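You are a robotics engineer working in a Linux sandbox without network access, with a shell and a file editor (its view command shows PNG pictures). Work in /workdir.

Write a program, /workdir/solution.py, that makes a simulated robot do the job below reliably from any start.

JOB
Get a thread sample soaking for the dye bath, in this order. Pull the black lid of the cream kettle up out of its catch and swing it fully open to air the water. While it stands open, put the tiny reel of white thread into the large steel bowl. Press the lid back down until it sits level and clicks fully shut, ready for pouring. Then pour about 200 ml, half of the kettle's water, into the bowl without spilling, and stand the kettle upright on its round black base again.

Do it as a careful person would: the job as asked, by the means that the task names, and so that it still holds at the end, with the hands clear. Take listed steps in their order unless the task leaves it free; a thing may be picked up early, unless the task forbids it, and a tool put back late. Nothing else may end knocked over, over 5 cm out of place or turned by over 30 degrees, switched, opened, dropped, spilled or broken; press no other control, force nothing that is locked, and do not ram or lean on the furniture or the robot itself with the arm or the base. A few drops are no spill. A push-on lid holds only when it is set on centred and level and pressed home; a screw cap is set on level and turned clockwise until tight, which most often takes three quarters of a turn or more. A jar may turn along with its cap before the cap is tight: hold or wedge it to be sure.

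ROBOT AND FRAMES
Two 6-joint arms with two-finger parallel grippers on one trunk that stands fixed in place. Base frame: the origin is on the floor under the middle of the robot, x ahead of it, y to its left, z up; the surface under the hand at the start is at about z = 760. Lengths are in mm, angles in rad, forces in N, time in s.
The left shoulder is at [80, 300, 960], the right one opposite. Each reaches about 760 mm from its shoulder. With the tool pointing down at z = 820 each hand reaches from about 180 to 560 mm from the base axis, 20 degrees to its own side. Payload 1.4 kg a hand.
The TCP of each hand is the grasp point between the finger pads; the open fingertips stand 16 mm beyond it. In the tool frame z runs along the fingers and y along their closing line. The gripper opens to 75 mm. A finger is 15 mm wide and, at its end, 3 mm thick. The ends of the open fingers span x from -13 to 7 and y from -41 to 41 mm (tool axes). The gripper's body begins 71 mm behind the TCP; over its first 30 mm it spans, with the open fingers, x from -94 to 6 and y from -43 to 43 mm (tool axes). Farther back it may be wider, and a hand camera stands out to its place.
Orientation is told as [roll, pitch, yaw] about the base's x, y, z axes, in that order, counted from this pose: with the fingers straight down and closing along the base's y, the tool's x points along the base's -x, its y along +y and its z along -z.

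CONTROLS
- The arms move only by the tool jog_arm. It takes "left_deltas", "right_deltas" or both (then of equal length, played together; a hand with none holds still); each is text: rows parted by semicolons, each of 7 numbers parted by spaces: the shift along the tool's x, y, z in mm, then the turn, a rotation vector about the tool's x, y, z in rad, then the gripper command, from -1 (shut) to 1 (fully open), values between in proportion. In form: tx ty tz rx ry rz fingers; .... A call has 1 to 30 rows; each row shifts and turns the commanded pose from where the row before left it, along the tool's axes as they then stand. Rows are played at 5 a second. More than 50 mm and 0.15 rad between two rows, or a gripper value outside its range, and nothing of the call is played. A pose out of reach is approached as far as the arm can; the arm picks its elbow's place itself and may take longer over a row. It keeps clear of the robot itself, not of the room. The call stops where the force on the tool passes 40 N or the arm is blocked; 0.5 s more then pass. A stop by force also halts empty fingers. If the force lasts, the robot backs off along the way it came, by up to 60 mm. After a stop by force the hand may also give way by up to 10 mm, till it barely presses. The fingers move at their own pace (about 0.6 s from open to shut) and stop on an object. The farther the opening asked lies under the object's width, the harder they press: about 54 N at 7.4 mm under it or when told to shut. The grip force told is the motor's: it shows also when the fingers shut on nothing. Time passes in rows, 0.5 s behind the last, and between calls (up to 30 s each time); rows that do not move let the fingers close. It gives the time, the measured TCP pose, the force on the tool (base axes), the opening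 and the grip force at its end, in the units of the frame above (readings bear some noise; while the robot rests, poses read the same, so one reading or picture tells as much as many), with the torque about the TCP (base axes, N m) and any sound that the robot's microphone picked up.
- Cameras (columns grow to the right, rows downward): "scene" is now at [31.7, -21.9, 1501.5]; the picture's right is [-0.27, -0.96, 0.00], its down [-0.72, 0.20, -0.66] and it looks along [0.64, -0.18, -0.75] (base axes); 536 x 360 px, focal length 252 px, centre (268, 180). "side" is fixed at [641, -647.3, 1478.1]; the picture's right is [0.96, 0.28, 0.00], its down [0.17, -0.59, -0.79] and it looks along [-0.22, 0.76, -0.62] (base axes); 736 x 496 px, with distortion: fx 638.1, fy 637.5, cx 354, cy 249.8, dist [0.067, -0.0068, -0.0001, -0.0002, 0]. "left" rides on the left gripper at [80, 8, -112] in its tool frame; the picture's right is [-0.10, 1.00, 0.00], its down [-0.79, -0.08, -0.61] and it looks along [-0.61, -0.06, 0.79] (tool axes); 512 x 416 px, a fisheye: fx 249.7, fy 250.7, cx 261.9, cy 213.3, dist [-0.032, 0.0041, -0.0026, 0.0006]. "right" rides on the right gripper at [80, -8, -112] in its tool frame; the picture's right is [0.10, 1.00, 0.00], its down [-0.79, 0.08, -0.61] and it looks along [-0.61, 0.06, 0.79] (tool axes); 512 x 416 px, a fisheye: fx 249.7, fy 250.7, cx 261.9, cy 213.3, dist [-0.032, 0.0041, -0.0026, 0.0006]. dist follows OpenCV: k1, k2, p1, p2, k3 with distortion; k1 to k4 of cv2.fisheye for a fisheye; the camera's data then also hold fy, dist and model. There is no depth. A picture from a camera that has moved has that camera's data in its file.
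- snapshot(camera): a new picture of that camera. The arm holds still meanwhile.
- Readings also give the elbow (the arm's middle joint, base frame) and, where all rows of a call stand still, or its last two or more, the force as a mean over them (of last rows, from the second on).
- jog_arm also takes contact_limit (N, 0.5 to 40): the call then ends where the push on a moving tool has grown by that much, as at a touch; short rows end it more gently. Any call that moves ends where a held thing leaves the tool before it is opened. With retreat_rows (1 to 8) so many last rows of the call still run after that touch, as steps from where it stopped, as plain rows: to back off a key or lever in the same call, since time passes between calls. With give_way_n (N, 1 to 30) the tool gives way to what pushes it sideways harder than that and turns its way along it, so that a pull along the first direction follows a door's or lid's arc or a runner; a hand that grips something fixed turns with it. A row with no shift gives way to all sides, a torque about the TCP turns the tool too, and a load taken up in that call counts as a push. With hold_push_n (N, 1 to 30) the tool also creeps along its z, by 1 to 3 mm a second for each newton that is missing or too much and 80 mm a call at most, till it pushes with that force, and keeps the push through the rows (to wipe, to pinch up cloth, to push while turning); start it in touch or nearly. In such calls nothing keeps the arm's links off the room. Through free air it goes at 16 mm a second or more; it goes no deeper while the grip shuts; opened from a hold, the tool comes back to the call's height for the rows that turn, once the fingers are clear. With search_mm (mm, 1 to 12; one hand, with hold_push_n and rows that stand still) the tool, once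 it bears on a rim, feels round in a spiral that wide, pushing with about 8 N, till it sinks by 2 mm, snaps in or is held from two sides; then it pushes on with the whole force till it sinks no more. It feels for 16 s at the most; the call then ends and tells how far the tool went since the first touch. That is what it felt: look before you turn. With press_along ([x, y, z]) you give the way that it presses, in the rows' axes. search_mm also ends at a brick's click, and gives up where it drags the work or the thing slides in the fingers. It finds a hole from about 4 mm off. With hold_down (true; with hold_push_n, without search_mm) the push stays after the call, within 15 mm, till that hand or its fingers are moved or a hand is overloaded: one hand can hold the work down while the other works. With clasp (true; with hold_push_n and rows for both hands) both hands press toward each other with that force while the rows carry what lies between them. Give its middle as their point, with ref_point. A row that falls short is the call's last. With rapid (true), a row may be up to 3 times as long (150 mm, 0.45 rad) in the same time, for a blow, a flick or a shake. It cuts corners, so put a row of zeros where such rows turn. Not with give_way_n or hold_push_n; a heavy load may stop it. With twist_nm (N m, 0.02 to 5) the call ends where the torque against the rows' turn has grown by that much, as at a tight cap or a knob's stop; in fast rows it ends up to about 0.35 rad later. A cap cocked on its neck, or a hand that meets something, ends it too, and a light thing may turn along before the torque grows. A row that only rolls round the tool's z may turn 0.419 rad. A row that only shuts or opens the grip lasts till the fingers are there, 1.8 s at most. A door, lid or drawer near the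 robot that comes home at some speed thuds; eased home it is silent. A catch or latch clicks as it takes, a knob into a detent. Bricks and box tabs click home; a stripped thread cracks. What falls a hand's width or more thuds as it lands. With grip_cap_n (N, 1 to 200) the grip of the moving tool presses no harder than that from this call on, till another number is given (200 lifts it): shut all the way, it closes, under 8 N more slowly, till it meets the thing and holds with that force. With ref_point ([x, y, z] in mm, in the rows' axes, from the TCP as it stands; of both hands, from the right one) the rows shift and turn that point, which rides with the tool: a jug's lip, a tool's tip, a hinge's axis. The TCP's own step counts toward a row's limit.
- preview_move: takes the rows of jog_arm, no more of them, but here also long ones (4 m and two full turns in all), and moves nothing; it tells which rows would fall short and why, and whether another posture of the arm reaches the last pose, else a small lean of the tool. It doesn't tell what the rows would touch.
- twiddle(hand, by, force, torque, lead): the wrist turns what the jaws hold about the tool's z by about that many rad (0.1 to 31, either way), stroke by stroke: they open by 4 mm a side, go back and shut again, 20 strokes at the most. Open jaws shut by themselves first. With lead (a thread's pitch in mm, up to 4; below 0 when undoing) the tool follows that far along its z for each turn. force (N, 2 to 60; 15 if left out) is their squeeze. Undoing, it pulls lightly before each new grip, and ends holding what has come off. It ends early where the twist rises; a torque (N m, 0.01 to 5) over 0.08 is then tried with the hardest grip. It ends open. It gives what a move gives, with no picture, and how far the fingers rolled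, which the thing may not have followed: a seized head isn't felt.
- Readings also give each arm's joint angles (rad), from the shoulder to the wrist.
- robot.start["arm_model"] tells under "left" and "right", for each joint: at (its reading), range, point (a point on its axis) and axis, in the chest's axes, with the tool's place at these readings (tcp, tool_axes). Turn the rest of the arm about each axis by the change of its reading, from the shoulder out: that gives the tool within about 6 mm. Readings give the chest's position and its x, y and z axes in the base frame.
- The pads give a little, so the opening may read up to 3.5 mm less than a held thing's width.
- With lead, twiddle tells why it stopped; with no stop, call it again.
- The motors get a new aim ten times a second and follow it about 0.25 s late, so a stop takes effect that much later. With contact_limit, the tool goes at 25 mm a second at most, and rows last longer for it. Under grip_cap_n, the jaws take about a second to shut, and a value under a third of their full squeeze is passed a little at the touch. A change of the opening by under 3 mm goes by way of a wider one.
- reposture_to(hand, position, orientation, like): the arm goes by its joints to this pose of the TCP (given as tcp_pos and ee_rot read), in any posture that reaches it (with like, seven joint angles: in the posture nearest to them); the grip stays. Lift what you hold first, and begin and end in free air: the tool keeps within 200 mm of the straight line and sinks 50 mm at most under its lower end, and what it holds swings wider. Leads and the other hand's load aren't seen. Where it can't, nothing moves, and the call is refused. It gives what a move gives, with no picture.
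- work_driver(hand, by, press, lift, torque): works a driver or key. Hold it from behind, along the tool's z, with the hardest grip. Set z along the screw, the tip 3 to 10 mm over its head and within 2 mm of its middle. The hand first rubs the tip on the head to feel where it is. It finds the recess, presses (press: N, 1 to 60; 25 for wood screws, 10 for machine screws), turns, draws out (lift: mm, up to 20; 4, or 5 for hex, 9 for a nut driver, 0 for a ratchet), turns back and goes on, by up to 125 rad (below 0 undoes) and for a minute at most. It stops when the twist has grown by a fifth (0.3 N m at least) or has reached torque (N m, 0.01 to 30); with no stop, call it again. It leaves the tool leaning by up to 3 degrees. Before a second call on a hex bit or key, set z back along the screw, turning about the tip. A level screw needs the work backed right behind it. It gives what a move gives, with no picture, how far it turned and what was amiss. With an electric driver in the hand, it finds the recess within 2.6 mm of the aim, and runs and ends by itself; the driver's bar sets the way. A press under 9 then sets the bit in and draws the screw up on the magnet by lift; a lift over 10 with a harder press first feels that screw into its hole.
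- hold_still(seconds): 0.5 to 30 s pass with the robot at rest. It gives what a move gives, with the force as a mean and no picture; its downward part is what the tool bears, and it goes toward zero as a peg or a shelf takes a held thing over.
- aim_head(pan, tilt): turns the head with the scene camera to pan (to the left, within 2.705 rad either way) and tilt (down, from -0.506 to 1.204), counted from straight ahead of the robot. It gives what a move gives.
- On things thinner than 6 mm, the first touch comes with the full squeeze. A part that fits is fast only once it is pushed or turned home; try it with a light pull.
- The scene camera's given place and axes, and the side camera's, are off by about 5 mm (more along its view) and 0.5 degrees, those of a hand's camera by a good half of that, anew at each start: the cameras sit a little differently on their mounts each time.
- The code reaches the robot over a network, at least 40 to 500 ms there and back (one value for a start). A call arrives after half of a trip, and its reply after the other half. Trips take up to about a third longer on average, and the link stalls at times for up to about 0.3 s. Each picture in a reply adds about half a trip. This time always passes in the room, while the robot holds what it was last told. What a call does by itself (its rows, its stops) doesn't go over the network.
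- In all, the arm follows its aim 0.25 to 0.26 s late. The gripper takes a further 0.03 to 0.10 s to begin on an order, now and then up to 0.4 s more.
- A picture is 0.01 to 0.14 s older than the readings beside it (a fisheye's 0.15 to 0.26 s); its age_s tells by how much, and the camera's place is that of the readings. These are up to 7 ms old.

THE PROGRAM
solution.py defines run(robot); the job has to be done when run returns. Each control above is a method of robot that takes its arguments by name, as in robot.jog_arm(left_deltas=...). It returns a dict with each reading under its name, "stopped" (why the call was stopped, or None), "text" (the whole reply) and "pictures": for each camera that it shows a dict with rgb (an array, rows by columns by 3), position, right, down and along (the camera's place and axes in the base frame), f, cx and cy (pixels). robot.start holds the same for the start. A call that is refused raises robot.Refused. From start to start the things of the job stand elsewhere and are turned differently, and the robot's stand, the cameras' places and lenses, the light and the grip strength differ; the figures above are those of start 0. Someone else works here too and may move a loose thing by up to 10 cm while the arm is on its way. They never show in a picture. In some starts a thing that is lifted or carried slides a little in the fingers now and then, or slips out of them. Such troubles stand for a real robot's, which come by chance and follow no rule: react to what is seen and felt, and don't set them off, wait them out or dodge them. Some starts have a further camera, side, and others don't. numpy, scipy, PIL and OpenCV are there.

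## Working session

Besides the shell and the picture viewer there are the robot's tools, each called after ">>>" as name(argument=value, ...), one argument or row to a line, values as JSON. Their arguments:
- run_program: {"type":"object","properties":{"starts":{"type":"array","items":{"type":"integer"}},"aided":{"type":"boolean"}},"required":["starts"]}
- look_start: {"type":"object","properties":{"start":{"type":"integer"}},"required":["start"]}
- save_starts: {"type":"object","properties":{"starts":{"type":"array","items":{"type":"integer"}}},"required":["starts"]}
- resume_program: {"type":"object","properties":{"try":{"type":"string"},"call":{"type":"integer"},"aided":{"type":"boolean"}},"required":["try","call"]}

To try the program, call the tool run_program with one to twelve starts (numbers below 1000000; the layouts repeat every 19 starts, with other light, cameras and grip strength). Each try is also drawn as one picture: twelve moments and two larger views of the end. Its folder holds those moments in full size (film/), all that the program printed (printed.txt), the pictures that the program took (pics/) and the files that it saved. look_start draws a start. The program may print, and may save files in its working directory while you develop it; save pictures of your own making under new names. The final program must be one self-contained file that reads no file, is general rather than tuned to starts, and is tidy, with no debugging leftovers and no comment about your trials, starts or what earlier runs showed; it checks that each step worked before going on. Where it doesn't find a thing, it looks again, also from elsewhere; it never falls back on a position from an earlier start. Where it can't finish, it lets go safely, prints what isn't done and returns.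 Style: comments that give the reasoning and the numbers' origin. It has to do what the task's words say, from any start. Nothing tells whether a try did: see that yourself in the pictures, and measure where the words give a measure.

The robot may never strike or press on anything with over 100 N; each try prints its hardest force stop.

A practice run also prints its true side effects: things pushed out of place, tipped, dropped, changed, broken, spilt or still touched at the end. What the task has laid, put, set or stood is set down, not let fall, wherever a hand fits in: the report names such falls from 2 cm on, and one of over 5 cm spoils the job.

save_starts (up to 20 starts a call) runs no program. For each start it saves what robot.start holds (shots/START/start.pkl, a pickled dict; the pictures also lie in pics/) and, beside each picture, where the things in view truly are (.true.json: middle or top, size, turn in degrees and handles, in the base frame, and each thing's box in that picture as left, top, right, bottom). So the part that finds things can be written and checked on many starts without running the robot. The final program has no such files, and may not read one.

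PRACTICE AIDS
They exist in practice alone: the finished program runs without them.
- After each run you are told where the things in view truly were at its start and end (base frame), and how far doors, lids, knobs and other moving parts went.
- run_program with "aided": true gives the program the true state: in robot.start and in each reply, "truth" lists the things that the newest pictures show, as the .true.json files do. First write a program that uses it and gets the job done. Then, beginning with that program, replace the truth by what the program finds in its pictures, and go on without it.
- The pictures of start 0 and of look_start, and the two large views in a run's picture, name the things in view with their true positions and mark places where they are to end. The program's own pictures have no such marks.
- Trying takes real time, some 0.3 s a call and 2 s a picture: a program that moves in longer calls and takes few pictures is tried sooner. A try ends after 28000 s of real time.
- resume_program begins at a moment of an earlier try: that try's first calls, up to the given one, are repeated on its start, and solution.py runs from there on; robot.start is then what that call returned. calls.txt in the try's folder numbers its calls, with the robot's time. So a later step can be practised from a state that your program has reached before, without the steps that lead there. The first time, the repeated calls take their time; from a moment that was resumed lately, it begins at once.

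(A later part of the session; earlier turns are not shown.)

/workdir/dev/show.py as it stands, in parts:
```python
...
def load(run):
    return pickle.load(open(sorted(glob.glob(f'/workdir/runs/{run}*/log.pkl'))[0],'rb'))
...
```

```bash
cd /workdir/dev && sed -n 270,540p p4.py; cat dv.py go.py mk2.sh peak.sh
```

```text
        if not arm.holds() or np.linalg.norm(arm.error()[:3]) > 15:
            raise Failed('the reel has not come down on the floor of the bowl')
        arm.move(opening=arm.read('opening') + 18)
        arm.move(down.shifted(over), step=15)

    def put_reel(self):
        self.survey()
        if not self.left.holds():
            if self.reel_hold and floor_taken(*self.over_bowl(50)):      # it has left the fingers: where to?
                return
            self.park(self.left)
            self.take_reel(*self.find_reel())
        self.lower_reel()
        if not floor_taken(*self.over_bowl(50)):
            raise Failed('the reel is not to be seen in the bowl')

    # ---- the pour

    def post_watcher(self):
        """Stand the left hand's camera where it sees the kettle from the side all the way. Its pictures
        are levelled once, while the kettle is still on its base: by the known heights of kettle and bowl."""
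        if self.level is None:
            place = np.r_[self.bowl.p[:2] + (-240, 10), 1025]
            way = 0.55 * self.kettle.p + 0.45 * self.bowl.p - place
            self.post = Pose(place, pointing(deg(19), np.arctan2(way[1], way[0]) + deg(5)))
        self.left.opening = 75
        kettle, view = self.look_from(self.left, self.post, kettle_shape(0), self.kettle, True)
        bowl = (self.level.inv() if self.level else kettle @ self.kettle.inv()) @ self.bowl
        bowl, score = fit(view, bowl_shape, bowl, doubt(bowl, kettle(MIDDLE), 3, deg(1.5), 6), 9)
        if score < SURE:
            raise Failed('the bowl is not where it was')
        if self.level is None:
            rim, span = bowl(UP * RIM_Z), bowl(UP * RIM_Z) - kettle(MIDDLE)
            up = unit(kettle.R[:, 2] + bowl.R[:, 2])
            up = unit(up + span * (TABLE + RIM_Z - SEAT - MIDDLE[2] - up @ span) / (span @ span))
            level = Pose(self.bowl(UP * RIM_Z), turn(np.cross(up, UP))) @ Pose(-rim)
            if max((level @ thing).lean() for thing in (kettle, bowl)) > deg(2):
                raise Failed('the kettle and the bowl do not stand level')
            self.level, self.home = level, (level @ kettle).upright(MIDDLE)
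        self.kettle, self.bowl = self.level @ kettle, standing(*(self.level @ bowl)(UP * RIM_Z)[:2], TABLE)
        note('levelled', score, self.kettle, (self.level @ bowl))

    def watch(self, sure=True):
        """Where the held kettle truly is, and with that how it now hangs in the hand. It creeps by up to
        12 mm and 4 degrees between two looks; more is a slip, which is looked at again once it is over.
        On the way back (not `sure`) neither that nor a bad picture must stop it."""
        arm = self.right
        for _ in range(3):
            if not arm.holds():
                raise Failed('the kettle has slipped out of the fingers')
            view, guess = self.left.look(self.level), arm.pose() @ self.hold
            kettle, score = locate_held(view, guess, arm.pose())
            note('watch', score, kettle, np.degrees(tilt_of(kettle)), arm)
            if score < SURE:
                kettle = guess
            self.hold = arm.pose().inv() @ kettle
            self.steepest = max(self.steepest, tilt_of(kettle))
            jump = np.linalg.norm(kettle(MIDDLE) - guess(MIDDLE)) > 20 or angle_between(kettle, guess) > deg(8)
            self.slipped |= jump or angle_between(kettle @ GRASP, arm.pose()) > deg(15)
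            note('hold', self.hold.inv().p, np.degrees(angle_between(kettle @ GRASP, arm.pose())), self.slipped)
            if score > SURE and not jump:
                break
            arm.wait(1)
            arm.goal = arm.pose()                   # a load that has shifted teaches nothing about the lead
        if sure and (self.slipped or score < SURE):
            raise Failed('the kettle has slid in the fingers' if self.slipped else 'the kettle is not to be seen')
        return kettle, view

    def hanging(self):
        """A kettle that has slipped may hang like a pendulum, which no turn of the wrist will right. So the
        hand keeps its level, and is turned only as far as it takes to get at the handle again afterwards."""
        twist = Pose(R=GRASP.R @ self.hold.R)
        back = np.clip(-twist.yaw() - deg(25), 0, deg(55))
        return on_edge(turn(UP * back) @ twist.R) if self.slipped else Pose()

    def carry(self, kettle, sure=True):
        arm, self.aloft = self.right, True
        arm.weight = np.interp(self.steepest, (FIRST_DROP, HALF_POURED), (FULL, HALF))
        arm.balance = self.hold(BALANCE)
        arm.learn(0.7)
        try:
            arm.travel(kettle @ self.hanging() @ self.hold.inv())
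        except (FellShort, self.robot.Refused):
            if sure:                                # on the way back the next pose may still be reached
                raise
            note('skipped')
            arm.goal = arm.pose()
        return self.watch(sure)

    def follow(self, view, shape, thing):
        """A thing on the table in the watcher's picture: about where it was, or else moved, or None."""
        for slide, enough in ((4, 0.5), (50, 0.6)):
            found, score = fit(view, shape, thing, doubt(thing, view.pivot, 1, 0.003, slide), 7)
            if score > enough:
                return Pose(np.r_[found.p[:2], thing.p[2]], thing.R)
        note('not followed', score)
        return None

    def take_kettle(self):
        """Grip the upright of the handle from the side, one finger inside it: so the pads bear the
        kettle's leverage flat on, and the pour is a roll of the wrist."""
        arm, kettle = self.right, self.kettle
        arm.opening = 55
        for back in (120, 45):
            kettle, _ = self.look_from(arm, kettle @ GRASP.back(back), kettle_shape(0), kettle, back > 100)
        arm.move(kettle @ GRASP.back(-10), step=10)
        arm.settle()
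        arm.grip(17, 26)                            # the handle is 22 mm thick
        self.hold, self.free_lead, self.slipped = arm.goal.inv() @ self.kettle, arm.lead.copy(), False
        arm.move()
        self.watch()

    def lift_kettle(self):
        start = (self.right.pose() @ self.hold).upright(MIDDLE)
        for height in (0, 30, 60):
            kettle, _ = self.carry(start.shifted(UP * height))
        if kettle.p[2] < start.p[2] + 30:
            raise Failed('the kettle has not come off its base')

    def plan_pour(self, bowl):
        """The way to tilt: the lip 60 mm inside the rim, drawn round towards the robot as far as needed.
        For a bowl at the very end of the arm's reach 45 mm must do, with a straighter elbow."""
        arm = self.right
        choices = itertools.product(((60, 0.45), (45, 0.25)), deg([15, 35, 55, 70]), deg([0, 10, -10, 20]))
        for (inside, bend), around, yaw in choices:
            spot = standing(*bowl.p, self.home.yaw() + yaw - around)((inside - RIM, 0, 0))
            way = (pouring(deg(tilt), self.home, spot, yaw) @ self.hold.inv() for tilt in (85, 68, 50))
            if all(arm.reaches(tool, bend) and arm.reaches(arm.braced(tool), bend) for tool in way):
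                note('plan', bend, np.degrees(around), np.degrees(yaw))
                return lambda tilt: pouring(tilt, self.home, spot, yaw)
        raise Failed('the bowl is out of reach of the kettle')

    def pour(self):
        """How much runs out depends on the tilt alone, so the tilt is crept up to, by the camera."""
        self.tilted = self.plan_pour(self.bowl)
        for tilt in np.r_[deg([12, 25, 38, 50, 60, 68, 72]), np.arange(FIRST_DROP - deg(1.5), HALF_POURED, deg(1.5)), [HALF_POURED] * 8]:
            kettle, view = self.carry(self.tilted(tilt))
            bowl = self.follow(view, bowl_shape, self.bowl)
            if bowl is None:
                raise Failed('the bowl is gone')
            if np.linalg.norm(bowl.p - self.bowl.p) > 10:
                note('MOVED', self.bowl, bowl)
                self.bowl, self.tilted = bowl, self.plan_pour(bowl)
                self.carry(self.tilted(tilt))
            if self.steepest > HALF_POURED - deg(0.3):
                self.right.wait(8)                  # till the stream has thinned out to drops
                self.poured = True
                self.watch(False)
                return
        raise Failed('the kettle does not tilt far enough')

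    def seated(self, kettle):
        """In the dish of its base the kettle has 5 mm of play; on the dish's rim it leans by 4 degrees."""
        off = kettle.minus(self.home)
        note('off', off[:3], np.degrees(off[3:]))
        return np.linalg.norm(off[:2]) < 7 and abs(off[2]) < 3.5 and np.linalg.norm(off[3:5]) < deg(2.2)

    def lower_kettle(self):
        """Into the middle of the base, which shows from under the lifted kettle; then hand the weight over."""
        arm = self.right
        for height in (60, 90):
            _, view = self.carry(self.home.shifted(UP * height), False)
        base = self.follow(view, base_shape, self.home.shifted(UP * (TABLE - SEAT)))
        if base is not None:
            self.home = base.shifted(UP * (SEAT - TABLE))
        for height in (50, 30, 18, 18, 9, 1, -3):
            kettle, _ = self.carry(self.home.shifted(UP * height), False)
            if kettle(low_edge(kettle.R))[2] < SEAT + 1:
                break
        rest, arm.lead = arm.pose(), self.free_lead.copy()
        if self.slipped:                            # roll it upright about its edge, which bears half of it
            upright = self.hanging().upright()
            lean = self.hanging().minus(upright)[3:]
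            arm.weight, arm.balance = arm.weight / 2, np.zeros(3)
            for part in (0.75, 0.5, 0.25, 0):
                rest = Pose((self.home @ on_edge(turn(part * lean) @ upright.R) @ self.hold.inv()).p, arm.goal.R)
                arm.travel(rest)
            self.hold = rest.inv() @ self.home @ Pose(R=upright.R)
        arm.weight = 0.0
        arm.travel(rest)

    def stand_kettle(self):
        """Right the kettle the way it came, and set it down until it sits. If it has slipped it need only
        stand: it is then let go and taken anew."""
        for tilt in deg([76, 66, 54, 40, 25, 12]):
            if self.tilted and tilt < tilt_of(self.right.pose() @ GRASP.inv()) - deg(2):
                self.carry(self.tilted(tilt), False)
        for _ in range(3):
            self.lower_kettle()
            kettle, _ = self.watch(False)
            self.aloft = kettle.lean() > deg(12) or kettle.p[2] > SEAT + 18
            if self.seated(kettle) or self.slipped and not self.aloft:
                break
        if self.aloft:
            raise Failed('the kettle does not come to stand')

    def pour_water(self):
        self.survey()
        self.post_watcher()
        if not (self.poured and self.seated(self.kettle)):
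            self.take_kettle()
            self.lift_kettle()
            if not self.poured:
                self.pour()
            self.stand_kettle()
            self.withdraw(self.right)
            view = self.left.look(self.level)
            kettle, score = fit(view, kettle_shape(0), self.home, doubt(self.home, self.home.p, 4, deg(2), 4, 0.1), 9)
            if score < SURE or not self.seated(kettle):
                raise Failed('the kettle does not sit on its base')

    # ---- all of it

    def withdraw(self, arm):
        """Let go, unless it is the reel, draw back along the fingers and park."""
        if arm.opening == 0 and not (arm is self.left and arm.holds()):
            arm.move(arm.pose(), opening=50)
        if arm.goal.p[2] < 1020 or arm.goal.p[0] > 420:
            arm.move(next((arm.goal.back(mm) for mm in (110, 60) if arm.reaches(arm.goal.back(mm))), arm.goal), step=15)
        self.park(arm)

    def clear_hands(self):
        """After a step, done or not: the kettle down and both hands out of the way."""
        if self.aloft and self.right.holds():
            self.stand_kettle()
        self.aloft, self.right.weight = False, 0.0
        self.withdraw(self.right)
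        self.withdraw(self.left)

    def give_back_reel(self):
        """A reel that cannot be put into the bowl is set down where it was taken."""
        if self.left.holds():
            self.hop(self.left, self.reel_taken.back(80), 0)
            self.left.move(self.reel_taken, step=10)
            self.left.move(opening=self.left.read('opening') + 18)

    def works(self, name, step):
        try:
            step()
        except (Failed, self.robot.Refused) as trouble:
            print(f'{name}: {trouble}')
            note('TROUBLE', name, trouble)
            return False
        return True

    def attempt(self, name, step):
        """A step is begun afresh, with a new look at everything, until it has worked."""
        for _ in range(6):
            done = self.works(name, step)
            if not any(self.works('clear the hands', self.clear_hands) for _ in range(3)):
                return False
            if done:
                return True
        return False

    def begin(self):
        """The hands start low over the table, in front of the things: back and up first."""
        for arm in (self.right, self.left):
            arm.fly(arm.goal.shifted((-40, 0, 130)))
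            self.park(arm)

    def run(self):
        self.works('raise the hands', self.begin)
        steps = [('open the lid', self.open_lid), ('put the reel into the bowl', self.put_reel),
                 ('shut the lid', self.shut_lid), ('pour and stand the kettle back', self.pour_water)]
        while steps and self.attempt(*steps[0]):
            steps.pop(0)
        if steps:
            self.attempt('set the reel down', self.give_back_reel)
        print('not done: ' + ', '.join(name for name, _ in steps) if steps else 'done')

# ---- development hooks
import pickle, time
np.set_printoptions(precision=1, suppress=True, linewidth=200)
LOG = []
NOTES = []
def say(*a): NOTES.append(' '.join(str(x) for x in a))
class Spy:
    def __init__(s, robot):
        s.r = robot; s.start = robot.start; s.Refused = robot.Refused; s.n = 0; s.truth = {}; s.last = robot.start; s.take(robot.start); s.verbose = True
    def take(s, r):
        for t in r.get('truth', []): s.truth[t['name']] = t
    def __getattr__(s, name):
        f = getattr(s.r, name)
        def call(**kw):
            r = f(**kw); s.n += 1; s.take(r)
            if name == 'snapshot':
                LOG.append(dict(n=s.n, camera=kw['camera'], cam=r['pictures'][kw['camera']], read={k: v for k, v in s.last.items() if k not in ('pictures', 'truth')}, truth=r.get('truth'), fits=[]))
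            elif name != 'preview_move':
                s.last = r
                extra = [l for l in r['text'].split('\n') if not l.startswith(('left_', 'right_', 'chest', 'head', 'time', 'right joints', 'left joints')) and l.strip()]
                if r['stopped'] or any('ound' in l or 'hear' in l or 'reach' in l for l in extra): say('   !!', s.n, r['time_s'], r['stopped'], extra)
            return r
        return call
def st(a, tag=''):
    e = a.error(); l = a.command.minus(a.pose())
    say(f'{tag:10s} #{a.robot.n} t={a.readings["time_s"]:.1f}', a.pose().p, 'err', e[:3], np.degrees(e[3:]), 'lag', l[:3], np.degrees(l[3:]), 'F', a.read('wrist_force'), 'T', np.round(a.read('wrist_torque'), 2).tolist(), 'op', a.read('opening'), a.read('grasp_force'))
def tr(robot, *names):
    say('      ', *[(n, {k: v for k, v in robot.truth[n].items() if k in ('centre', 'tilt', 'yaw', 'now')}) for n in names])
def dump():
    pickle.dump(LOG, open('log.pkl', 'wb')); open('notes.txt', 'w').write('\n'.join(NOTES) + '\n')
SPY = [None]
def fmt(x):
    if isinstance(x, Pose): return f'<{x.p} {np.degrees(Rotation.from_matrix(x.R).as_euler("xyz"))}>'
    if isinstance(x, Arm):
        e = x.error(); l = x.command.minus(x.pose())
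        return f'[{x.side} {x.pose().p} err {e[:3]} {np.degrees(e[3:])} lag {l[:3]} {np.degrees(l[3:])} F {x.read("wrist_force")} op {x.read("opening")}]'
    if isinstance(x, (float, np.floating)): return f'{x:.2f}'
    return str(x)
def note(*a):
    r = SPY[0]
    say(f'#{r.n} t={r.last["time_s"]:.0f}', *[fmt(x) for x in a])
    if a[0] == 'watch' and 'kettle' in r.truth:
        k = true_kettle(r.truth); d = a[2].minus(k)
        NOTES[-1] = f'#{r.n} t={r.last["time_s"]:.0f} watch {a[1]:.2f} true {k.p} tilt {np.degrees(tilt_of(k)):.2f} lean {np.degrees(np.arcsin(k.R[2, 1])):.1f} | fit-true {d[:3]} {np.degrees(d[3:])} | err {a[4].error()[:3]} {np.degrees(a[4].error()[3:])} op {a[4].read("opening")} lead {a[4].lead[:3]} {np.degrees(a[4].lead[3:])}'
def kettle_points(T):
    return np.array([T['kettle']['handles'][0], T['kettle lid']['centre'], T['kettle lid']['handles'][0], T['kettle lid']['pivot'], T['kettle switch']['centre'], T['kettle switch']['handles'][0], T['kettle switch']['pivot']], float)
KP = standing(560, -140, 776, np.pi / 2).inv()(np.array([[560, -265, 889], [561, -143, 975], [560, -127, 998], [560, -202, 975], [463, -195, 798], [459, -198, 802], [497, -176, 798.]]))
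def true_kettle(T):
    P = kettle_points(T); R = Rotation.align_vectors(P - P.mean(0), KP - KP.mean(0))[0].as_matrix()
    return Pose(P.mean(0) - R @ KP.mean(0), R)
_fit = fit
def fit(view, shape, guess, spread, width):
    pose, score = _fit(view, shape, guess, spread, width)
    name = shape.__qualname__.split('.')[0]
    if len(LOG) and LOG[-1]['camera'] == 'scene' and score < 0.6: return pose, score
    if LOG:
        LOG[-1]['fits'].append(dict(name=name, guess=(guess.p, guess.R), pose=(pose.p, pose.R), score=score, spread=spread, width=width, view=(view.pose.p, view.pose.R),
            angle=shape.__closure__[0].cell_contents if shape.__closure__ else None))
        d = pose.minus(guess)
        if QUIET[0] is False: say(f'      fit #{SPY[0].n}', name, round(score, 2), d[:3], np.degrees(d[3:]))
    return pose, score
QUIET = [False]

def joints(a):
    q = a.read('joint angles'); here = a.chain(q)[0]
    qc = a.posture(here.moved(a.command.minus(a.pose())))[0]
    tool, J = a.chain(q); lift = 10 * UP
    tau = J.T @ np.r_[lift, np.cross(tool.R @ a.balance, lift)] / 1000
    return 'dq', np.degrees(qc - q)[JOINTS], 'dq10', np.degrees(tau / STIFFNESS), 'q', np.round(q[JOINTS], 2).tolist()

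def run(robot):
    SPY[0] = robot = Spy(robot)
    try:
        job = Job(robot)
        job.run()
        if job.poured and WATER:
            job.over_bowl(75); job.park(job.left)
    finally:
        dump()
WATER = False
#!/bin/bash
cd /workdir/dev; cat p1.py p2.py p3.py p4.py dv.py "$@" > ../solution.py
#!/bin/bash
for d in /workdir/runs/$1*; do echo -n "$(basename $d) "; grep -h 'watch' $d/notes.txt | awk '{for(i=1;i<=NF;i++) if($i=="tilt") print $(i+1), $0}' | sort -n | tail -1 | cut -d' ' -f2- | cut -c1-125; done
```

```bash
cd /workdir/dev && ./peak.sh 040; echo; grep -v -E 'watch|hold' ../runs/040_start8404/notes.txt | cut -c1-220 | tail -70
```

```text
040_start10606 #142 t=198 watch 0.67 true [575.  -72.8 970. ] tilt 82.24 lean -0.0 | fit-true [13.9 -5.5  1. ] [-0.7 -0.2  1. ] | err [ 0.1 
040_start11707 #199 t=266 watch 0.74 true [ 650.  -158.4  969.8] tilt 82.18 lean -0.3 | fit-true [-9.1 14.2  0.1] [-0.6  0.2 -0.1] | err [-0
040_start12808 040_start5101 #159 t=234 watch 0.73 true [ 566.5 -150.9  969.1] tilt 82.54 lean -0.9 | fit-true [ 4.2  7.1 -0.2] [-0.4  0.8  0.2] | err [0.
040_start6202 #137 t=200 watch 0.69 true [ 597.  -148.4  969.6] tilt 82.42 lean -0.1 | fit-true [-0.2  3.2  0. ] [-0.7  0.2 -1. ] | err [-0
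040_start7303 #138 t=195 watch 0.72 true [ 627.2 -140.4  968.9] tilt 82.80 lean 0.1 | fit-true [-3.1 -0.7  0.1] [-0.6  0.2 -1. ] | err [-0.
040_start8404 040_start9505 #136 t=185 watch 0.73 true [499.5 -89.9 969.7] tilt 82.50 lean -0.3 | fit-true [-16.5   9.2   0.5] [-0.7  0.3 -2.2] | err [-0

      fit #82 kettle_body 0.9 [ 5.3  3.2 10.8] [ 0.9 -0.2  2. ]
#82 t=124 lid 0.00 0.61
      fit #86 kettle_round 0.79 [-5.  -4.9  7.9] [-0.3 -0.2 -0.1]
      fit #86 kettle_round 0.7 [2.5 6.3 3.6] [ 0.  -0.2  0.2]
      fit #86 kettle_body 0.81 [-1.9  0.5  2.8] [-0.  -0.   1.2]
      fit #86 kettle_body 0.68 [-0.3  0.4 -0.3] [-0.  -0.   0.1]
      fit #86 bowl_shape 0.82 [-16.3  -7.4   9.9] [-0.1 -0.6 -0. ]
#86 t=132 survey 0.81 0.82 <[ 548.1 -189.4  786.6] [  0.2   0.4 163.1]> <[598.7  87.6 769.9] [-0.1 -0.6 -0. ]>
      fit #89 kettle_shape 0.7 [ 16.3  17.5 -25.9] [ 1.9  2.4 16.6]
      fit #89 bowl_shape 0.63 [36.9 12.6 10.8] [ 1.4  0.6 -4.2]
#89 t=140 TROUBLE pour and stand the kettle back the kettle and the bowl do not stand level
      fit #92 kettle_round 0.79 [-5.  -4.9  7.9] [-0.3 -0.2 -0.1]
      fit #92 kettle_round 0.68 [2.4 6.4 4. ] [ 0.1 -0.2  0.1]
      fit #92 kettle_body 0.78 [-1.7  0.4  2. ] [-0.  -0.   1.8]
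      fit #92 kettle_body 0.66 [-0.7  0.5 -0.8] [-0.   0.   0.6]
      fit #92 bowl_shape 0.82 [-16.3  -7.3   9.8] [-0.1 -0.6 -0. ]
#92 t=146 survey 0.78 0.82 <[ 548.3 -189.6  785.9] [   0.4    0.1 -148.3]> <[598.7  87.7 769.8] [-0.1 -0.6 -0. ]>
      fit #94 kettle_shape 0.5 [  6.2  19.5 -26.9] [ 0.6  8.1 12.8]
#94 t=153 TROUBLE pour and stand the kettle back the thing is not where it was
      fit #97 kettle_round 0.79 [-5.  -4.9  7.9] [-0.3 -0.2 -0.1]
      fit #97 kettle_round 0.68 [2.8 6.3 3.6] [ 0.1 -0.2  0.1]
      fit #97 kettle_body 0.81 [-1.9  0.5  2.7] [-0.  -0.   1.2]
      fit #97 kettle_body 0.67 [-0.3  0.4 -0.7] [-0.   0.   0.5]
      fit #97 bowl_shape 0.83 [-16.3  -7.4   9.9] [-0.1 -0.6 -0. ]
#97 t=158 survey 0.81 0.83 <[ 548.1 -189.4  786.6] [  0.2   0.4 163.1]> <[598.7  87.6 769.9] [-0.1 -0.6 -0. ]>
      fit #99 kettle_shape 0.74 [ 15.5  14.8 -25.6] [ 1.4  2.3 15.5]
      fit #99 bowl_shape 0.62 [33.1 12.7 12.5] [ 1.8  0.5 -3.8]
#99 t=166 TROUBLE pour and stand the kettle back the kettle and the bowl do not stand level
      fit #102 kettle_round 0.79 [-5.  -4.9  7.9] [-0.3 -0.2 -0.1]
      fit #102 kettle_round 0.69 [2.6 6.3 3.4] [ 0.  -0.2  0.2]
      fit #102 kettle_body 0.81 [-1.9  0.5  2.7] [-0.  -0.   1.2]
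      fit #102 kettle_body 0.67 [-0.2  0.3 -0.5] [-0.  -0.   0.3]
      fit #102 bowl_shape 0.82 [-16.3  -7.4   9.9] [-0.2 -0.6 -0. ]
#102 t=171 survey 0.81 0.82 <[ 548.1 -189.4  786.6] [  0.2   0.4 163.1]> <[598.7  87.6 769.9] [-0.1 -0.6 -0. ]>
      fit #104 kettle_shape 0.74 [ 16.2  14.5 -25.6] [1.3 2.3 8.3]
      fit #104 bowl_shape 0.81 [24.4 -9.9  0.7] [-0.2 -0.1 -2.7]
#104 t=178 levelled 0.81 <[ 563.7 -184.1  776. ] [  0.4  -0.  171.3]> <[597.3  87.  760. ] [-0.4  0.   5.6]>
   !! 105 182.4 None ['right hand out of reach, approached as far as the arm can: row 12 (row 12: joint 4 at its end (1 is at the shoulder); short by 17.0 mm and 0.087 rad)']
#105 t=182 short [right [ 606.7 -358.7  945. ] err [0. 0. 0.] [0. 0. 0.] lag [0. 0. 0.] [0. 0. 0.] F [-8.1  3.2 -1.3] op 54.7]
#105 t=182 TROUBLE pour and stand the kettle back a pose is out of reach
   !! 107 184.2 None ['right hand out of reach, approached as far as the arm can: row 1 (row 1: joint 4 at its end (1 is at the shoulder); short by 18.0 mm and 0.0 rad)']
#107 t=184 short [right [ 618.8 -362.7  917.7] err [0. 0. 0.] [0. 0. 0.] lag [0. 0. 0.] [0. 0. 0.] F [-21.3  11.3 -11. ] op 54.6]
      fit #111 kettle_round 0.77 [-0.6 -1.9  8.3] [-0.3 -0.3  0. ]
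      fit #111 kettle_round 0.69 [3.1 6.  1.8] [-0.1 -0.2  0.2]
      fit #111 kettle_body 0.8 [-2. -0.  3.] [-0.  -0.1 -0.9]
      fit #111 kettle_body 0.66 [0.3 0.9 1.1] [ 0.  -0.  -1.5]
      fit #111 bowl_shape 0.82 [-16.3  -7.4   9.9] [-0.1 -0.6 -0. ]
#111 t=190 survey 0.80 0.82 <[ 552.4 -186.9  787.3] [  0.2   0.5 161.1]> <[598.7  87.6 769.9] [-0.1 -0.6 -0. ]>
      fit #113 kettle_shape 0.72 [ 14.2  15.6 -25.3] [1.5 2.9 9.6]
      fit #113 bowl_shape 0.82 [ 2.6 -1.3 -0.9] [-0.4 -0.2 -0.2]
#113 t=197 levelled 0.82 <[ 565.9 -180.3  776.4] [  0.3  -0.7 170.7]> <[599.9  86.6 759.2] [-0.4 -0.2 -0.2]>
   !! 114 200.6 None ["right hand out of reach, approached as far as the arm can: row 12 (row 12: the arm can't take that pose from this posture; short by 14.0 mm and 0.07 rad)"]
#114 t=201 short [right [ 609.  -356.   941.8] err [0. 0. 0.] [0. 0. 0.] lag [0. 0. 0.] [0. 0. 0.] F [-6.3  2.3 -0.4] op 54.6]
#114 t=201 TROUBLE pour and stand the kettle back a pose is out of reach
   !! 116 202.4 None ['right hand out of reach, approached as far as the arm can: row 1 (row 1: joint 4 at its end (1 is at the shoulder); short by 19.0 mm and 0.0 rad)']
#116 t=202 short [right [ 618.2 -357.4  912.4] err [0. 0. 0.] [0. 0. 0.] lag [0. 0. 0.] [0. 0. 0.] F [-20.5  11.  -10. ] op 54.6]
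      fit #120 kettle_round 0.78 [ 4.7 -1.8  1.2] [-0.3 -0.   0.1]
      fit #120 kettle_round 0.68 [2.6 6.1 3.8] [ 0.1 -0.2  0.1]
      fit #120 kettle_body 0.74 [ 0.4  0.1 -0.9] [-0.   0.  -0.2]
      fit #120 kettle_body 0.68 [-0.4  0.5 -0.5] [-0.  -0.   0.6]
      fit #120 bowl_shape 0.82 [-16.4  -7.4   9.9] [-0.1 -0.6 -0. ]
#120 t=208 survey 0.74 0.82 <[ 560.1 -186.8  776.2] [   0.4   -0.1 -174.1]> <[598.6  87.6 769.9] [-0.1 -0.6 -0. ]>
      fit #122 kettle_shape 0.7 [  7.6  14.5 -27.3] [ 1.   2.9 -5.7]
      fit #122 bowl_shape 0.81 [-0.1 -0.5 -1.2] [-0.5  0.   0. ]
#122 t=216 levelled 0.81 <[ 567.7 -181.4  774.4] [   0.3   -0.5 -179.8]> <[597.2  87.4 758.8] [-0.5  0.   0. ]>
   !! 123 219.4 None ['right hand out of reach, approached as far as the arm can: row 11 (row 11: joint 4 at its end (1 is at the shoulder); short by 16.0 mm and 0.07 rad)']
#123 t=219 short [right [ 596.8 -362.3  956.7] err [0. 0. 0.] [0. 0. 0.] lag [0. 0. 0.] [0. 0. 0.] F [-10.2   6.8  -3.7] op 54.6]
#123 t=219 TROUBLE pour and stand the kettle back a pose is out of reach
   !! 125 221.2 None ['right hand out of reach, approached as far as the arm can: row 1 (row 1: joint 4 at its end (1 is at the shoulder); short by 8.0 mm and 0.0 rad)']
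#125 t=221 short [right [ 618.3 -368.3  965. ] err [0. 0. 0.] [0. 0. 0.] lag [0. 0. 0.] [0. 0. 0.] F [-9.9  8.1 -7. ] op 54.6]
```

```bash
cd /workdir/dev && grep -v -E 'watch|hold' ../runs/040_start12808/notes.txt | cut -c1-220 | tail -90; cat ../runs/040_start12808/printed.txt; cat show.py
```

```text
      fit #6 kettle_body 0.93 [-2.1  0.6  2.1] [-0.   0.   0.2]
      fit #6 kettle_body 0.63 [9.4 4.2 6. ] [ 0.  -0.4 -3.7]
      fit #6 bowl_shape 0.91 [-9.4 -8.   6.7] [-0.2 -0.4 -0.1]
#6 t=10 survey 0.93 0.91 <[ 597.9 -133.3  784.7] [-0.   0.2 90.2]> <[635.6 117.  766.7] [-0.2 -0.4 -0.1]>
      fit #8 kettle_body 0.92 [ 12.5 -15.3  -2.4] [-1.  -0.   0.2]
#8 t=18 lid 1.00 0.75
      fit #10 kettle_shape 0.81 [-1.3  0.8  4.1] [-0.  -0.3  0.1]
      fit #13 kettle_shape 0.81 [-0.2 -0.3 -1.5] [ 0.   0.3 -0.5]
      fit #15 kettle_shape 0.78 [ 1.2  1.3 -0.2] [-0.  -0.3 -0.4]
      fit #25 kettle_body 0.92 [ 0.8 -1.9 -3.2] [-0.1  0.3  0.2]
#25 t=47 lid 81.00 0.65
      fit #29 kettle_round 0.89 [-5.3  0.7  6.2] [-0.2 -0.1  0.1]
      fit #29 kettle_body 0.92 [-1.7  0.3  2.7] [-0.   0.  -0.4]
      fit #29 bowl_shape 0.91 [-9.4 -8.   6.7] [-0.2 -0.4 -0.1]
#29 t=55 survey 0.92 0.91 <[ 598.  -133.9  784.9] [-0.1  0.3 89.6]> <[635.6 117.  766.7] [-0.2 -0.4 -0.1]>
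      fit #33 reel_shape 0.88 [  4.4  -7.6 -12.4] [0.1 0.5 0.2]
      fit #33 reel_shape 0.59 [ 3.3 -4.1 -2.3] [-0.2  0.  -3.1]
      fit #33 reel_shape 0.5 [-0.9  0.3  0.9] [-0.   0.   4.2]
      fit #33 reel_shape 0.57 [ 2.9 -0.1  1.8] [ 0.2 -0.1 19.4]
      fit #33 reel_shape 0.53 [ 3.8 -0.4  0.8] [ 0.3  0.1 -3.5]
      fit #33 reel_shape 0.65 [ 21.1 -36.8   4.6] [-1.3 -2.1  3.2]
      fit #33 reel_shape 0.48 [-1.7 -4.5  1.2] [-0.2  0.4  2. ]
      fit #33 reel_shape 0.58 [-2.9  1.7 -0.3] [  0.2  -0.1 -21.4]
      fit #33 reel_shape 0.47 [-4.3  2.3  4.1] [  0.    0.1 -10. ]
      fit #33 reel_shape 0.47 [ 17.5 -28.6  14.7] [-1.3 -1.3 -7.4]
      fit #33 reel_shape 0.46 [-1.1  2.2 -1.9] [ 0.2  0.1 -0. ]
      fit #33 reel_shape 0.46 [ 2.5 -0.5 -1.7] [-0.   0.1 -1.2]
      fit #33 reel_shape 0.58 [ -6.  -10.5  -7.1] [-0.5  0.6  4.4]
      fit #33 reel_shape 0.51 [3.2 2.1 0.4] [-0.4 -0.1 -5.1]
      fit #33 reel_shape 0.54 [ 1.7 -2.4 -1.6] [-0.1 -0.  -5. ]
#33 t=65 reel? [456. 244. 790.] 0.88 <[465.4 232.4 769.1] [0.1 0.5 0.2]>
      fit #36 reel_shape 0.81 [ 2.9 -6.5  2.1] [-0.3  0.3 -0.6]
      fit #38 reel_shape 0.31 [-1.6  4.9 -3.1] [ 1.4 -0.1  0.2]
#38 t=75 TROUBLE put the reel into the bowl the thing is not where it was
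      fit #42 kettle_round 0.89 [-5.3  0.7  6.2] [-0.3 -0.1  0.1]
      fit #42 kettle_body 0.92 [-1.7  0.3  2.7] [-0.   0.  -0.5]
      fit #42 kettle_body 0.63 [8.8 3.8 5.5] [ 0.  -0.3 -3.4]
      fit #42 bowl_shape 0.9 [-9.5 -8.   6.7] [-0.2 -0.4 -0.1]
#42 t=83 survey 0.92 0.90 <[ 598.  -133.9  784.9] [-0.1  0.3 89.6]> <[635.5 117.  766.7] [-0.2 -0.4 -0.1]>
      fit #46 reel_shape 0.87 [ 4.6  2.3 -9.9] [0.5 0.5 2.8]
      fit #46 reel_shape 0.69 [ 5.1  1.6 -1.6] [ 0.  -0.1 15.1]
      fit #46 reel_shape 0.66 [ 3.6  2.8 -0.7] [  0.1  -0.1 -22.3]
      fit #46 reel_shape 0.65 [ 3.8  2.9 -0.9] [  0.1   0.  -66.7]
      fit #46 reel_shape 0.68 [ 5.3  1.7 -1.9] [-0.  -0.  58.8]
      fit #46 reel_shape 0.66 [21.4  9.2  5. ] [ 1.4 -1.2  1.7]
      fit #46 reel_shape 0.64 [28.6 11.5  5.5] [ 0.5 -1.2 19.1]
      fit #46 reel_shape 0.6 [26.9 11.3  7.3] [  0.5  -1.1 -23.3]
      fit #46 reel_shape 0.4 [13.4 19.9  9.9] [ 1.  -0.8 -9.3]
      fit #46 reel_shape 0.64 [30.7 12.4  2.8] [ 0.5 -1.1 59.3]
      fit #46 reel_shape 0.82 [ -3.7 -38.  -13.8] [-1.3  1.  -1.3]
      fit #46 reel_shape 0.66 [ -4.4 -37.3  -4.4] [-1.7  0.1 22.3]
      fit #46 reel_shape 0.65 [ -4.6 -37.3  -4.5] [ -1.6   0.1 -21.8]
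      fit #46 reel_shape 0.45 [-1.9 -3.5 -3.9] [-0.3  0.2 17.8]
      fit #46 reel_shape 0.67 [ -3.2 -39.3  -5.3] [-1.9  0.2 58.3]
#46 t=92 reel? [519. 202. 790.] 0.87 <[522.6 203.3 771.6] [0.5 0.5 2.8]>
      fit #50 reel_shape 0.85 [0.  0.3 0.8] [ 0.4  0.2 -0.1]
      fit #53 reel_shape 0.89 [ 2.4 -0.5  0.9] [ 0.7 -0.6 -0.2]
#60 t=114 place pitch 66
      fit #64 bowl_shape 0.4 [27.7 -5.4 10.9] [-0.3 -6.5  1.1]
#64 t=123 place pitch 64
      fit #68 bowl_shape 0.35 [ 0.2  1.3 -3.1] [ 0.4 -0.3  0.7]
#68 t=128 TROUBLE put the reel into the bowl the thing is not where it was
      fit #72 kettle_round 0.88 [-5.1  0.7  6. ] [-0.2 -0.1  0.1]
      fit #72 kettle_body 0.92 [-1.8  0.4  2.7] [-0.   0.  -0.4]
      fit #72 bowl_shape 0.9 [-9.2 -2.3  6.1] [-0.1 -0.4  0. ]
#72 t=138 survey 0.92 0.90 <[ 598.  -134.   784.7] [-0.1  0.3 89.6]> <[675.8  92.7 766.1] [-0.1 -0.4  0. ]>
#72 t=138 place pitch 52
      fit #77 bowl_shape 0.66 [ 6.  -5.2 -8.2] [0.8 0.9 0.2]
#77 t=151 TROUBLE put the reel into the bowl the bowl is out of reach
      fit #81 kettle_round 0.88 [-5.1  0.7  6. ] [-0.2 -0.1  0.1]
      fit #81 kettle_body 0.92 [-1.6  0.3  2.7] [-0.   0.  -0.5]
      fit #81 bowl_shape 0.9 [-9.2 -2.3  6.1] [-0.1 -0.3  0. ]
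#81 t=161 survey 0.92 0.90 <[ 598.3 -134.   784.7] [-0.1  0.3 89.6]> <[675.8  92.7 766.1] [-0.1 -0.3  0. ]>
#81 t=161 place pitch 52
      fit #84 bowl_shape 0.63 [ 6.5 -5.8 -8.7] [ 0.6  0.6 -0.2]
#84 t=172 TROUBLE put the reel into the bowl the bowl is out of reach
      fit #88 kettle_round 0.88 [-5.1  0.7  6. ] [-0.2 -0.1  0.1]
      fit #88 kettle_body 0.92 [-1.7  0.3  2.7] [-0.   0.  -0.5]
      fit #88 bowl_shape 0.9 [-9.1 -2.3  6.1] [-0.1 -0.4  0. ]
#88 t=183 survey 0.92 0.90 <[ 598.2 -134.   784.7] [-0.1  0.3 89.6]> <[675.9  92.7 766.1] [-0.1 -0.4  0. ]>
#88 t=183 place pitch 52
      fit #91 bowl_shape 0.65 [ 7.1 -6.  -9.2] [0.4 0.7 1.2]
#91 t=195 TROUBLE put the reel into the bowl the bowl is out of reach
      fit #95 kettle_round 0.88 [-5.1  0.7  5.9] [-0.2 -0.1  0.1]
      fit #95 kettle_body 0.92 [-1.6  0.3  2.8] [-0.   0.  -0.5]
      fit #95 bowl_shape 0.9 [-9.1 -2.3  6.1] [-0.1 -0.4  0. ]
#95 t=206 survey 0.92 0.90 <[ 598.3 -134.   784.7] [-0.1  0.3 89.6]> <[675.9  92.7 766.1] [-0.1 -0.4  0. ]>
#95 t=206 place pitch 52
      fit #98 bowl_shape 0.63 [ 6.5 -5.2 -8.1] [ 0.8  0.9 -0.1]
#98 t=217 TROUBLE put the reel into the bowl the bowl is out of reach
put the reel into the bowl: the thing is not where it was
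put the reel into the bowl: the thing is not where it was
put the reel into the bowl: the bowl is out of reach
put the reel into the bowl: the bowl is out of reach
put the reel into the bowl: the bowl is out of reach
put the reel into the bowl: the bowl is out of reach
not done: put the reel into the bowl, shut the lid, pour and stand the kettle back
#!/usr/bin/env python3
# show.py run n[:gamma] ... [--full] [--H=400]: the pictures of these calls with their fits
import sys
exec(open('/workdir/dev/p1.py').read()+open('/workdir/dev/p2.py').read())
from dbg2 import *
def logview(e):
    if e['camera'] in('left','right'): v=View(e['cam'],hand_pose(e['read'],e['camera']),e['read'][e['camera']+'_opening'])
    else: v=View(e['cam'])
    return v
def shape_of(f):
    s=globals()[f['name']]
    return s(f['angle']) if f['angle'] is not None else s
def load(run):
    return pickle.load(open(sorted(glob.glob(f'/workdir/runs/{run}*/log.pkl'))[0],'rb'))
if __name__=='__main__':
    args=[a for a in sys.argv[1:] if not a.startswith('--')]; full='--full' in sys.argv; raw='--raw' in sys.argv
    H=int(([a[4:] for a in sys.argv if a.startswith('--H=')] or [400])[0]); ims=[]
    for a in args:
        if not a.isdigit() or a.startswith('0'): L={e['n']:e for e in load(a)}; continue
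        e=L[int(a)]; v=logview(e)
        if full or not e['fits']:
            sc=H/v.rgb.shape[0]; im=cv2.resize((255*(v.rgb/255)**.75).astype(np.uint8),None,fx=sc,fy=sc,interpolation=cv2.INTER_CUBIC)
            for f in ([] if raw else e['fits']):
                v.pose=Pose(*f['view']); P=Pose(*f['pose']); o=shape_of(f)(P.inv()(v.pose.p))
                for p in v.project(P(o[:,:3])): cv2.circle(im,tuple((((p+.5)*sc-.5)*16).astype(int).tolist()),16,(255,0,0),-1,cv2.LINE_AA,4)
            if e['camera']!='scene': im=np.ascontiguousarray(im[::-1,::-1])
            cv2.putText(im,a,(4,16),0,.55,(255,255,0),2); ims.append(im)
        else:
            for f in e['fits']:
                v.pose=Pose(*f['view']); im=overlay(v,Pose(*f['pose']),shape_of(f),H,pad=20)
                if e['camera']!='scene': im=np.ascontiguousarray(im[::-1,::-1])
                cv2.putText(im,f"{a} {f['score']:.2f}",(4,16),0,.55,(255,255,0),2); ims.append(im)
    sheet(ims)
```

```bash
cd /workdir/dev && grep -v -E 'watch|hold' ../runs/040_start8404/notes.txt | cut -c1-220 | grep -v reel_shape | head -50; ./show.py 040_start8404 6 86 89 --full --raw --H=420; cp /tmp/a.png /tmp/b.png;  ./show.py 040_start12808 64 68 77 --full --H=400
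```

```text
      fit #6 kettle_round 0.79 [-1.8 -1.6  8.9] [-0.3 -0.3  0. ]
      fit #6 kettle_round 0.7 [3.2 6.8 3.7] [ 0.1 -0.2  0.1]
      fit #6 kettle_body 0.89 [-0.8 -0.9  5.1] [-0.1 -0.1 -0.4]
      fit #6 kettle_body 0.66 [-1.3  0.7 -1.3] [-0.   0.1  0. ]
      fit #6 bowl_shape 0.84 [-16.3  -7.3   9.6] [-0.2 -0.6 -0. ]
#6 t=8 survey 0.89 0.84 <[ 552.4 -187.5  790. ] [-0.4  0.4 89.6]> <[598.7  87.7 769.6] [-0.2 -0.6 -0. ]>
      fit #8 kettle_body 0.86 [24.1  9.9 43. ] [ 2.2 -5.5  0.8]
#8 t=15 lid 0.00 0.64
      fit #10 kettle_shape 0.77 [ -4.1  25.3 -10.2] [3.1 0.2 0.8]
      fit #13 kettle_shape 0.76 [-1.  -6.3 -5.2] [ 0.3 -0.5 -0.6]
      fit #15 kettle_shape 0.76 [ 1.  -4.2 -0.2] [-0.5 -0.6 -0.1]
      fit #25 kettle_body 0.86 [  5.7 -16.4  17.9] [-4.   0.4  6.3]
#25 t=38 lid 82.00 0.63
      fit #28 kettle_round 0.78 [-5.3 -1.6  6.4] [-0.2 -0.2 -0.1]
      fit #28 kettle_round 0.67 [2.3 6.3 4.1] [ 0.1 -0.2  0.1]
      fit #28 kettle_body 0.88 [-0.5 -0.5  5.2] [-0.1 -0.1  0.1]
      fit #28 kettle_body 0.68 [-0.5  0.4 -0.6] [-0.  -0.   0.6]
      fit #28 bowl_shape 0.84 [-16.7  -7.4   9.9] [-0.1 -0.6 -0.1]
#28 t=43 survey 0.88 0.84 <[ 559.1 -187.1  787.6] [-0.2  0.3 96.1]> <[598.3  87.6 769.9] [-0.1 -0.6 -0.1]>
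#32 t=52 reel? [411. 163. 790.] 0.86 <[420.7 163.6 762.4] [2.3 1.7 1.8]>
#42 t=66 place pitch 72
      fit #46 bowl_shape 0.63 [ 2.   9.3 -4.1] [2.5 2.6 1.6]
#46 t=72 place pitch 66
      fit #48 bowl_shape 0.6 [ 4.4 -1.9  1. ] [ 0.8 -0.7 -0.5]
#48 t=74 place pitch 64
#52 t=80 down [left [639.7 100.4 791.5] err [ 0.9 -0.5 -2.4] [-0.3 -0.1  0. ] lag [ 2.2  1.5 -4.5] [ 0.  -0.3  0.2] F [-2.5  0.6  0.4] op 23.9]
#54 t=84 place pitch 72
      fit #59 bowl_shape 0.71 [ 3.2  8.3 -4.2] [2.5 1.4 1.3]
#59 t=88 floor 19.79
      fit #63 kettle_round 0.78 [-5.3 -1.6  6.4] [-0.2 -0.2 -0.1]
      fit #63 kettle_round 0.68 [2.7 6.6 3. ] [ 0.  -0.2  0.2]
      fit #63 kettle_body 0.88 [-0.5 -0.5  5.3] [-0.1 -0.1  0.2]
      fit #63 kettle_body 0.67 [ 0.   0.4 -0.4] [-0.  -0.   0.4]
      fit #63 bowl_shape 0.83 [-16.4  -7.4   9.9] [-0.2 -0.6 -0. ]
#63 t=95 survey 0.88 0.83 <[ 559.2 -187.2  787.6] [-0.2  0.3 96.1]> <[598.6  87.6 769.9] [-0.2 -0.6 -0. ]>
      fit #65 kettle_body 0.9 [22.4  6.9 39.8] [ 1.8 -5.2  1. ]
#65 t=101 lid 82.00 0.66
      fit #68 kettle_shape 0.79 [-21.8 -20.5 -16. ] [-2.9  1.5  0.5]
      fit #71 kettle_shape 0.81 [4.3 7.9 3.5] [ 0.9 -0.6 -0.1]
      fit #73 kettle_shape 0.8 [0.9 3.1 1.1] [ 0.7 -0.4 -0.2]
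   !! 76 117.7 None ['heard: click']
#77 t=118 click True 0
      fit #82 kettle_body 0.9 [ 5.3  3.2 10.8] [ 0.9 -0.2  2. ]
#82 t=124 lid 0.00 0.61
      fit #86 kettle_round 0.79 [-5.  -4.9  7.9] [-0.3 -0.2 -0.1]
      fit #86 kettle_round 0.7 [2.5 6.3 3.6] [ 0.  -0.2  0.2]
      fit #86 kettle_body 0.81 [-1.9  0.5  2.8] [-0.  -0.   1.2]
      fit #86 kettle_body 0.68 [-0.3  0.4 -0.3] [-0.  -0.   0.1]
      fit #86 bowl_shape 0.82 [-16.3  -7.4   9.9] [-0.1 -0.6 -0. ]
#86 t=132 survey 0.81 0.82 <[ 548.1 -189.4  786.6] [  0.2   0.4 163.1]> <[598.7  87.6 769.9] [-0.1 -0.6 -0. ]>
```

View /tmp/b.png

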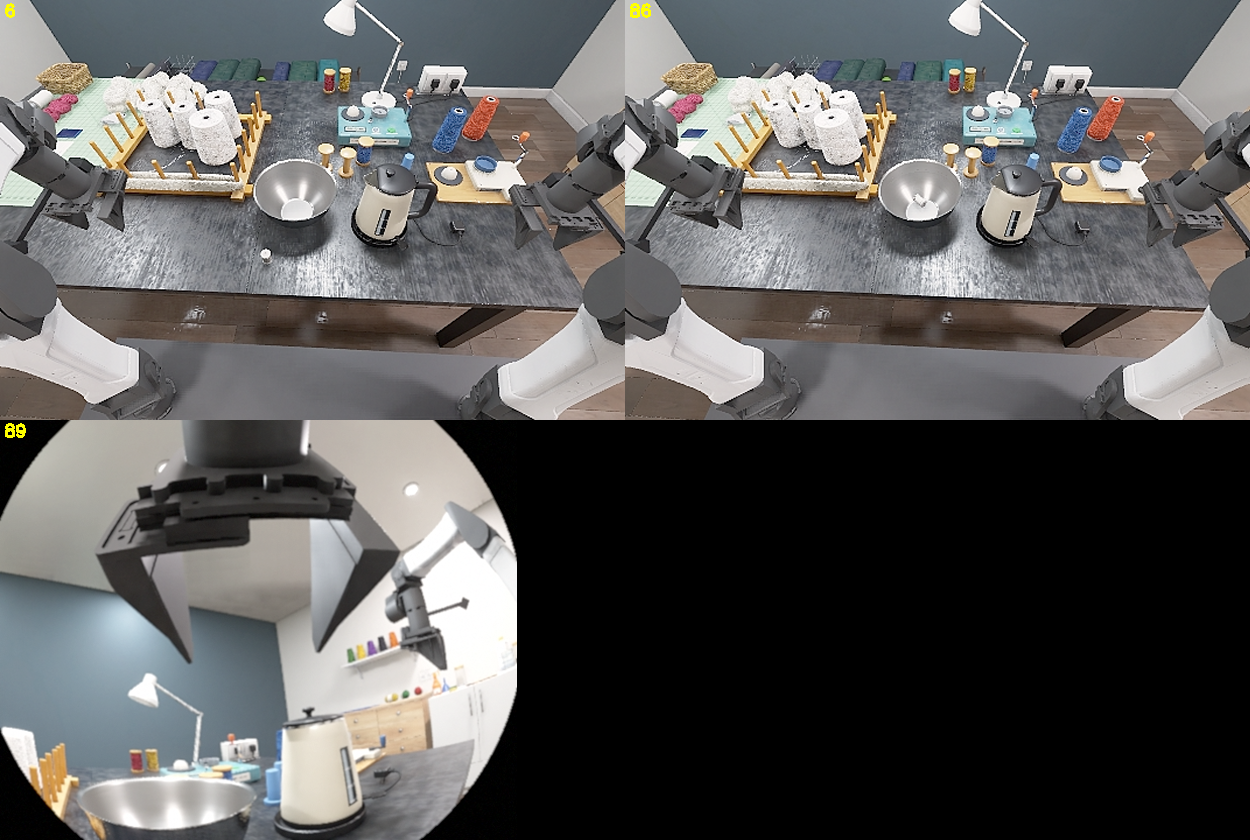

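View /tmp/a.png

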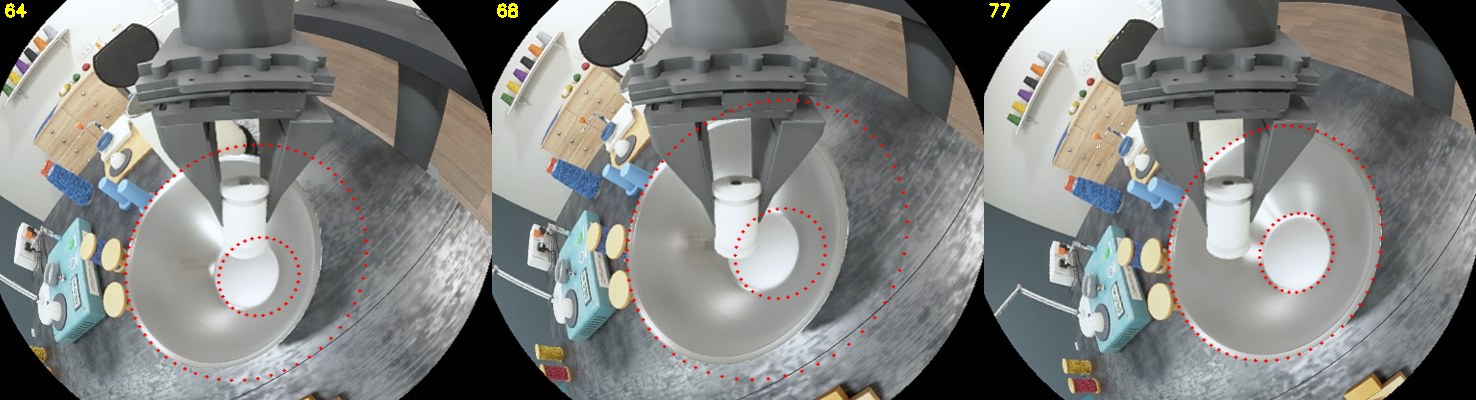

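```bash
cd /workdir/dev && cat > t40.py <<'E'
import sys,pickle,glob
import numpy as np
L=pickle.load(open(glob.glob(f'/workdir/runs/{sys.argv[1]}*/log.pkl')[0],'rb'))
for e in L:
    T={t['name']:t for t in e['truth'] or []}
    print(e['n'],e['camera'],[(k,T[k].get('centre'),T[k].get('yaw')) for k in T if any(w in k for w in sys.argv[2:]) and 'lid' not in k and 'switch' not in k], e['read'].get(e['camera']+'_tcp_pos'), e['read'].get(e['camera']+'_ee_rot'))
E
python3 t40.py 040_start12808 bowl reel | cut -c1-230 | head -16; sed -n 44,66p ../runs/040_start12808/calls.txt | cut -c1-200; ./show.py 040_start12808 46 50 53 --full --raw --H=400
```

```text
6 scene [('dye bowl', [645.0, 112.0, 822.0], -10.0)] None None
8 right [('dye bowl', [645.0, 112.0, 822.0], -10.0)] [479.2, -189.7, 1101.7] [0.941, -0.64, -0.841]
10 right [('dye bowl', [645.0, 112.0, 822.0], -10.0)] [504.0, -121.4, 1054.0] [0.005, -1.028, -0.119]
13 right [('dye bowl', [645.0, 112.0, 822.0], -10.0)] [557.6, -125.7, 1023.7] [-0.004, -1.092, -0.11]
15 right [('dye bowl', [645.0, 112.0, 822.0], -10.0)] [590.0, -129.6, 1003.9] [-0.001, -1.117, -0.12]
25 right [('dye bowl', [645.0, 112.0, 822.0], -10.0)] [490.8, -196.2, 1103.5] [0.929, -0.656, -0.852]
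29 scene [('dye bowl', [645.0, 112.0, 822.0], -10.0)] None None
31 scene [('dye bowl', [645.0, 112.0, 822.0], -10.0)] None None
33 left [('dye bowl', [645.0, 112.0, 822.0], -10.0)] [361.0, 257.5, 932.9] [-0.002, -0.618, -0.141]
36 left [('dye bowl', [645.0, 112.0, 822.0], -10.0)] [394.6, 287.7, 889.3] [0.009, -0.702, -0.663]
38 left [('dye bowl', [645.0, 112.0, 822.0], -10.0)] [437.2, 248.1, 824.3] [-0.007, -0.698, -0.659]
42 scene [('dye bowl', [645.0, 112.0, 822.0], -10.0)] None None
44 scene [('dye bowl', [645.0, 112.0, 822.0], -10.0)] None None
46 left [('dye bowl', [645.0, 112.0, 822.0], -10.0)] [430.4, 163.1, 935.6] [-0.012, -0.611, 0.403]
50 left [('dye bowl', [645.0, 112.0, 822.0], -10.0)] [468.1, 179.5, 907.7] [0.002, -0.433, 0.398]
53 left [('dye bowl', [656.0, 108.0, 822.0], -14.0)] [501.7, 194.8, 833.4] [0.002, -0.435, 0.398]
44 88.7 s snapshot
45 92.5 s jog_arm
46 92.9 s snapshot
47 97.8 s jog_arm
48 98.9 s jog_arm
49 100.0 s jog_arm
50 100.3 s snapshot
51 102.2 s jog_arm
52 103.3 s jog_arm
53 103.8 s snapshot
54 106.0 s jog_arm
55 107.2 s jog_arm
56 108.3 s jog_arm
57 109.5 s jog_arm
58 110.5 s jog_arm
59 111.9 s jog_arm
60 114.5 s jog_arm
61 120.8 s jog_arm
62 122.0 s jog_arm
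63 123.1 s jog_arm
64 123.6 s snapshot
65 125.8 s jog_arm
66 126.9 s jog_arm
```

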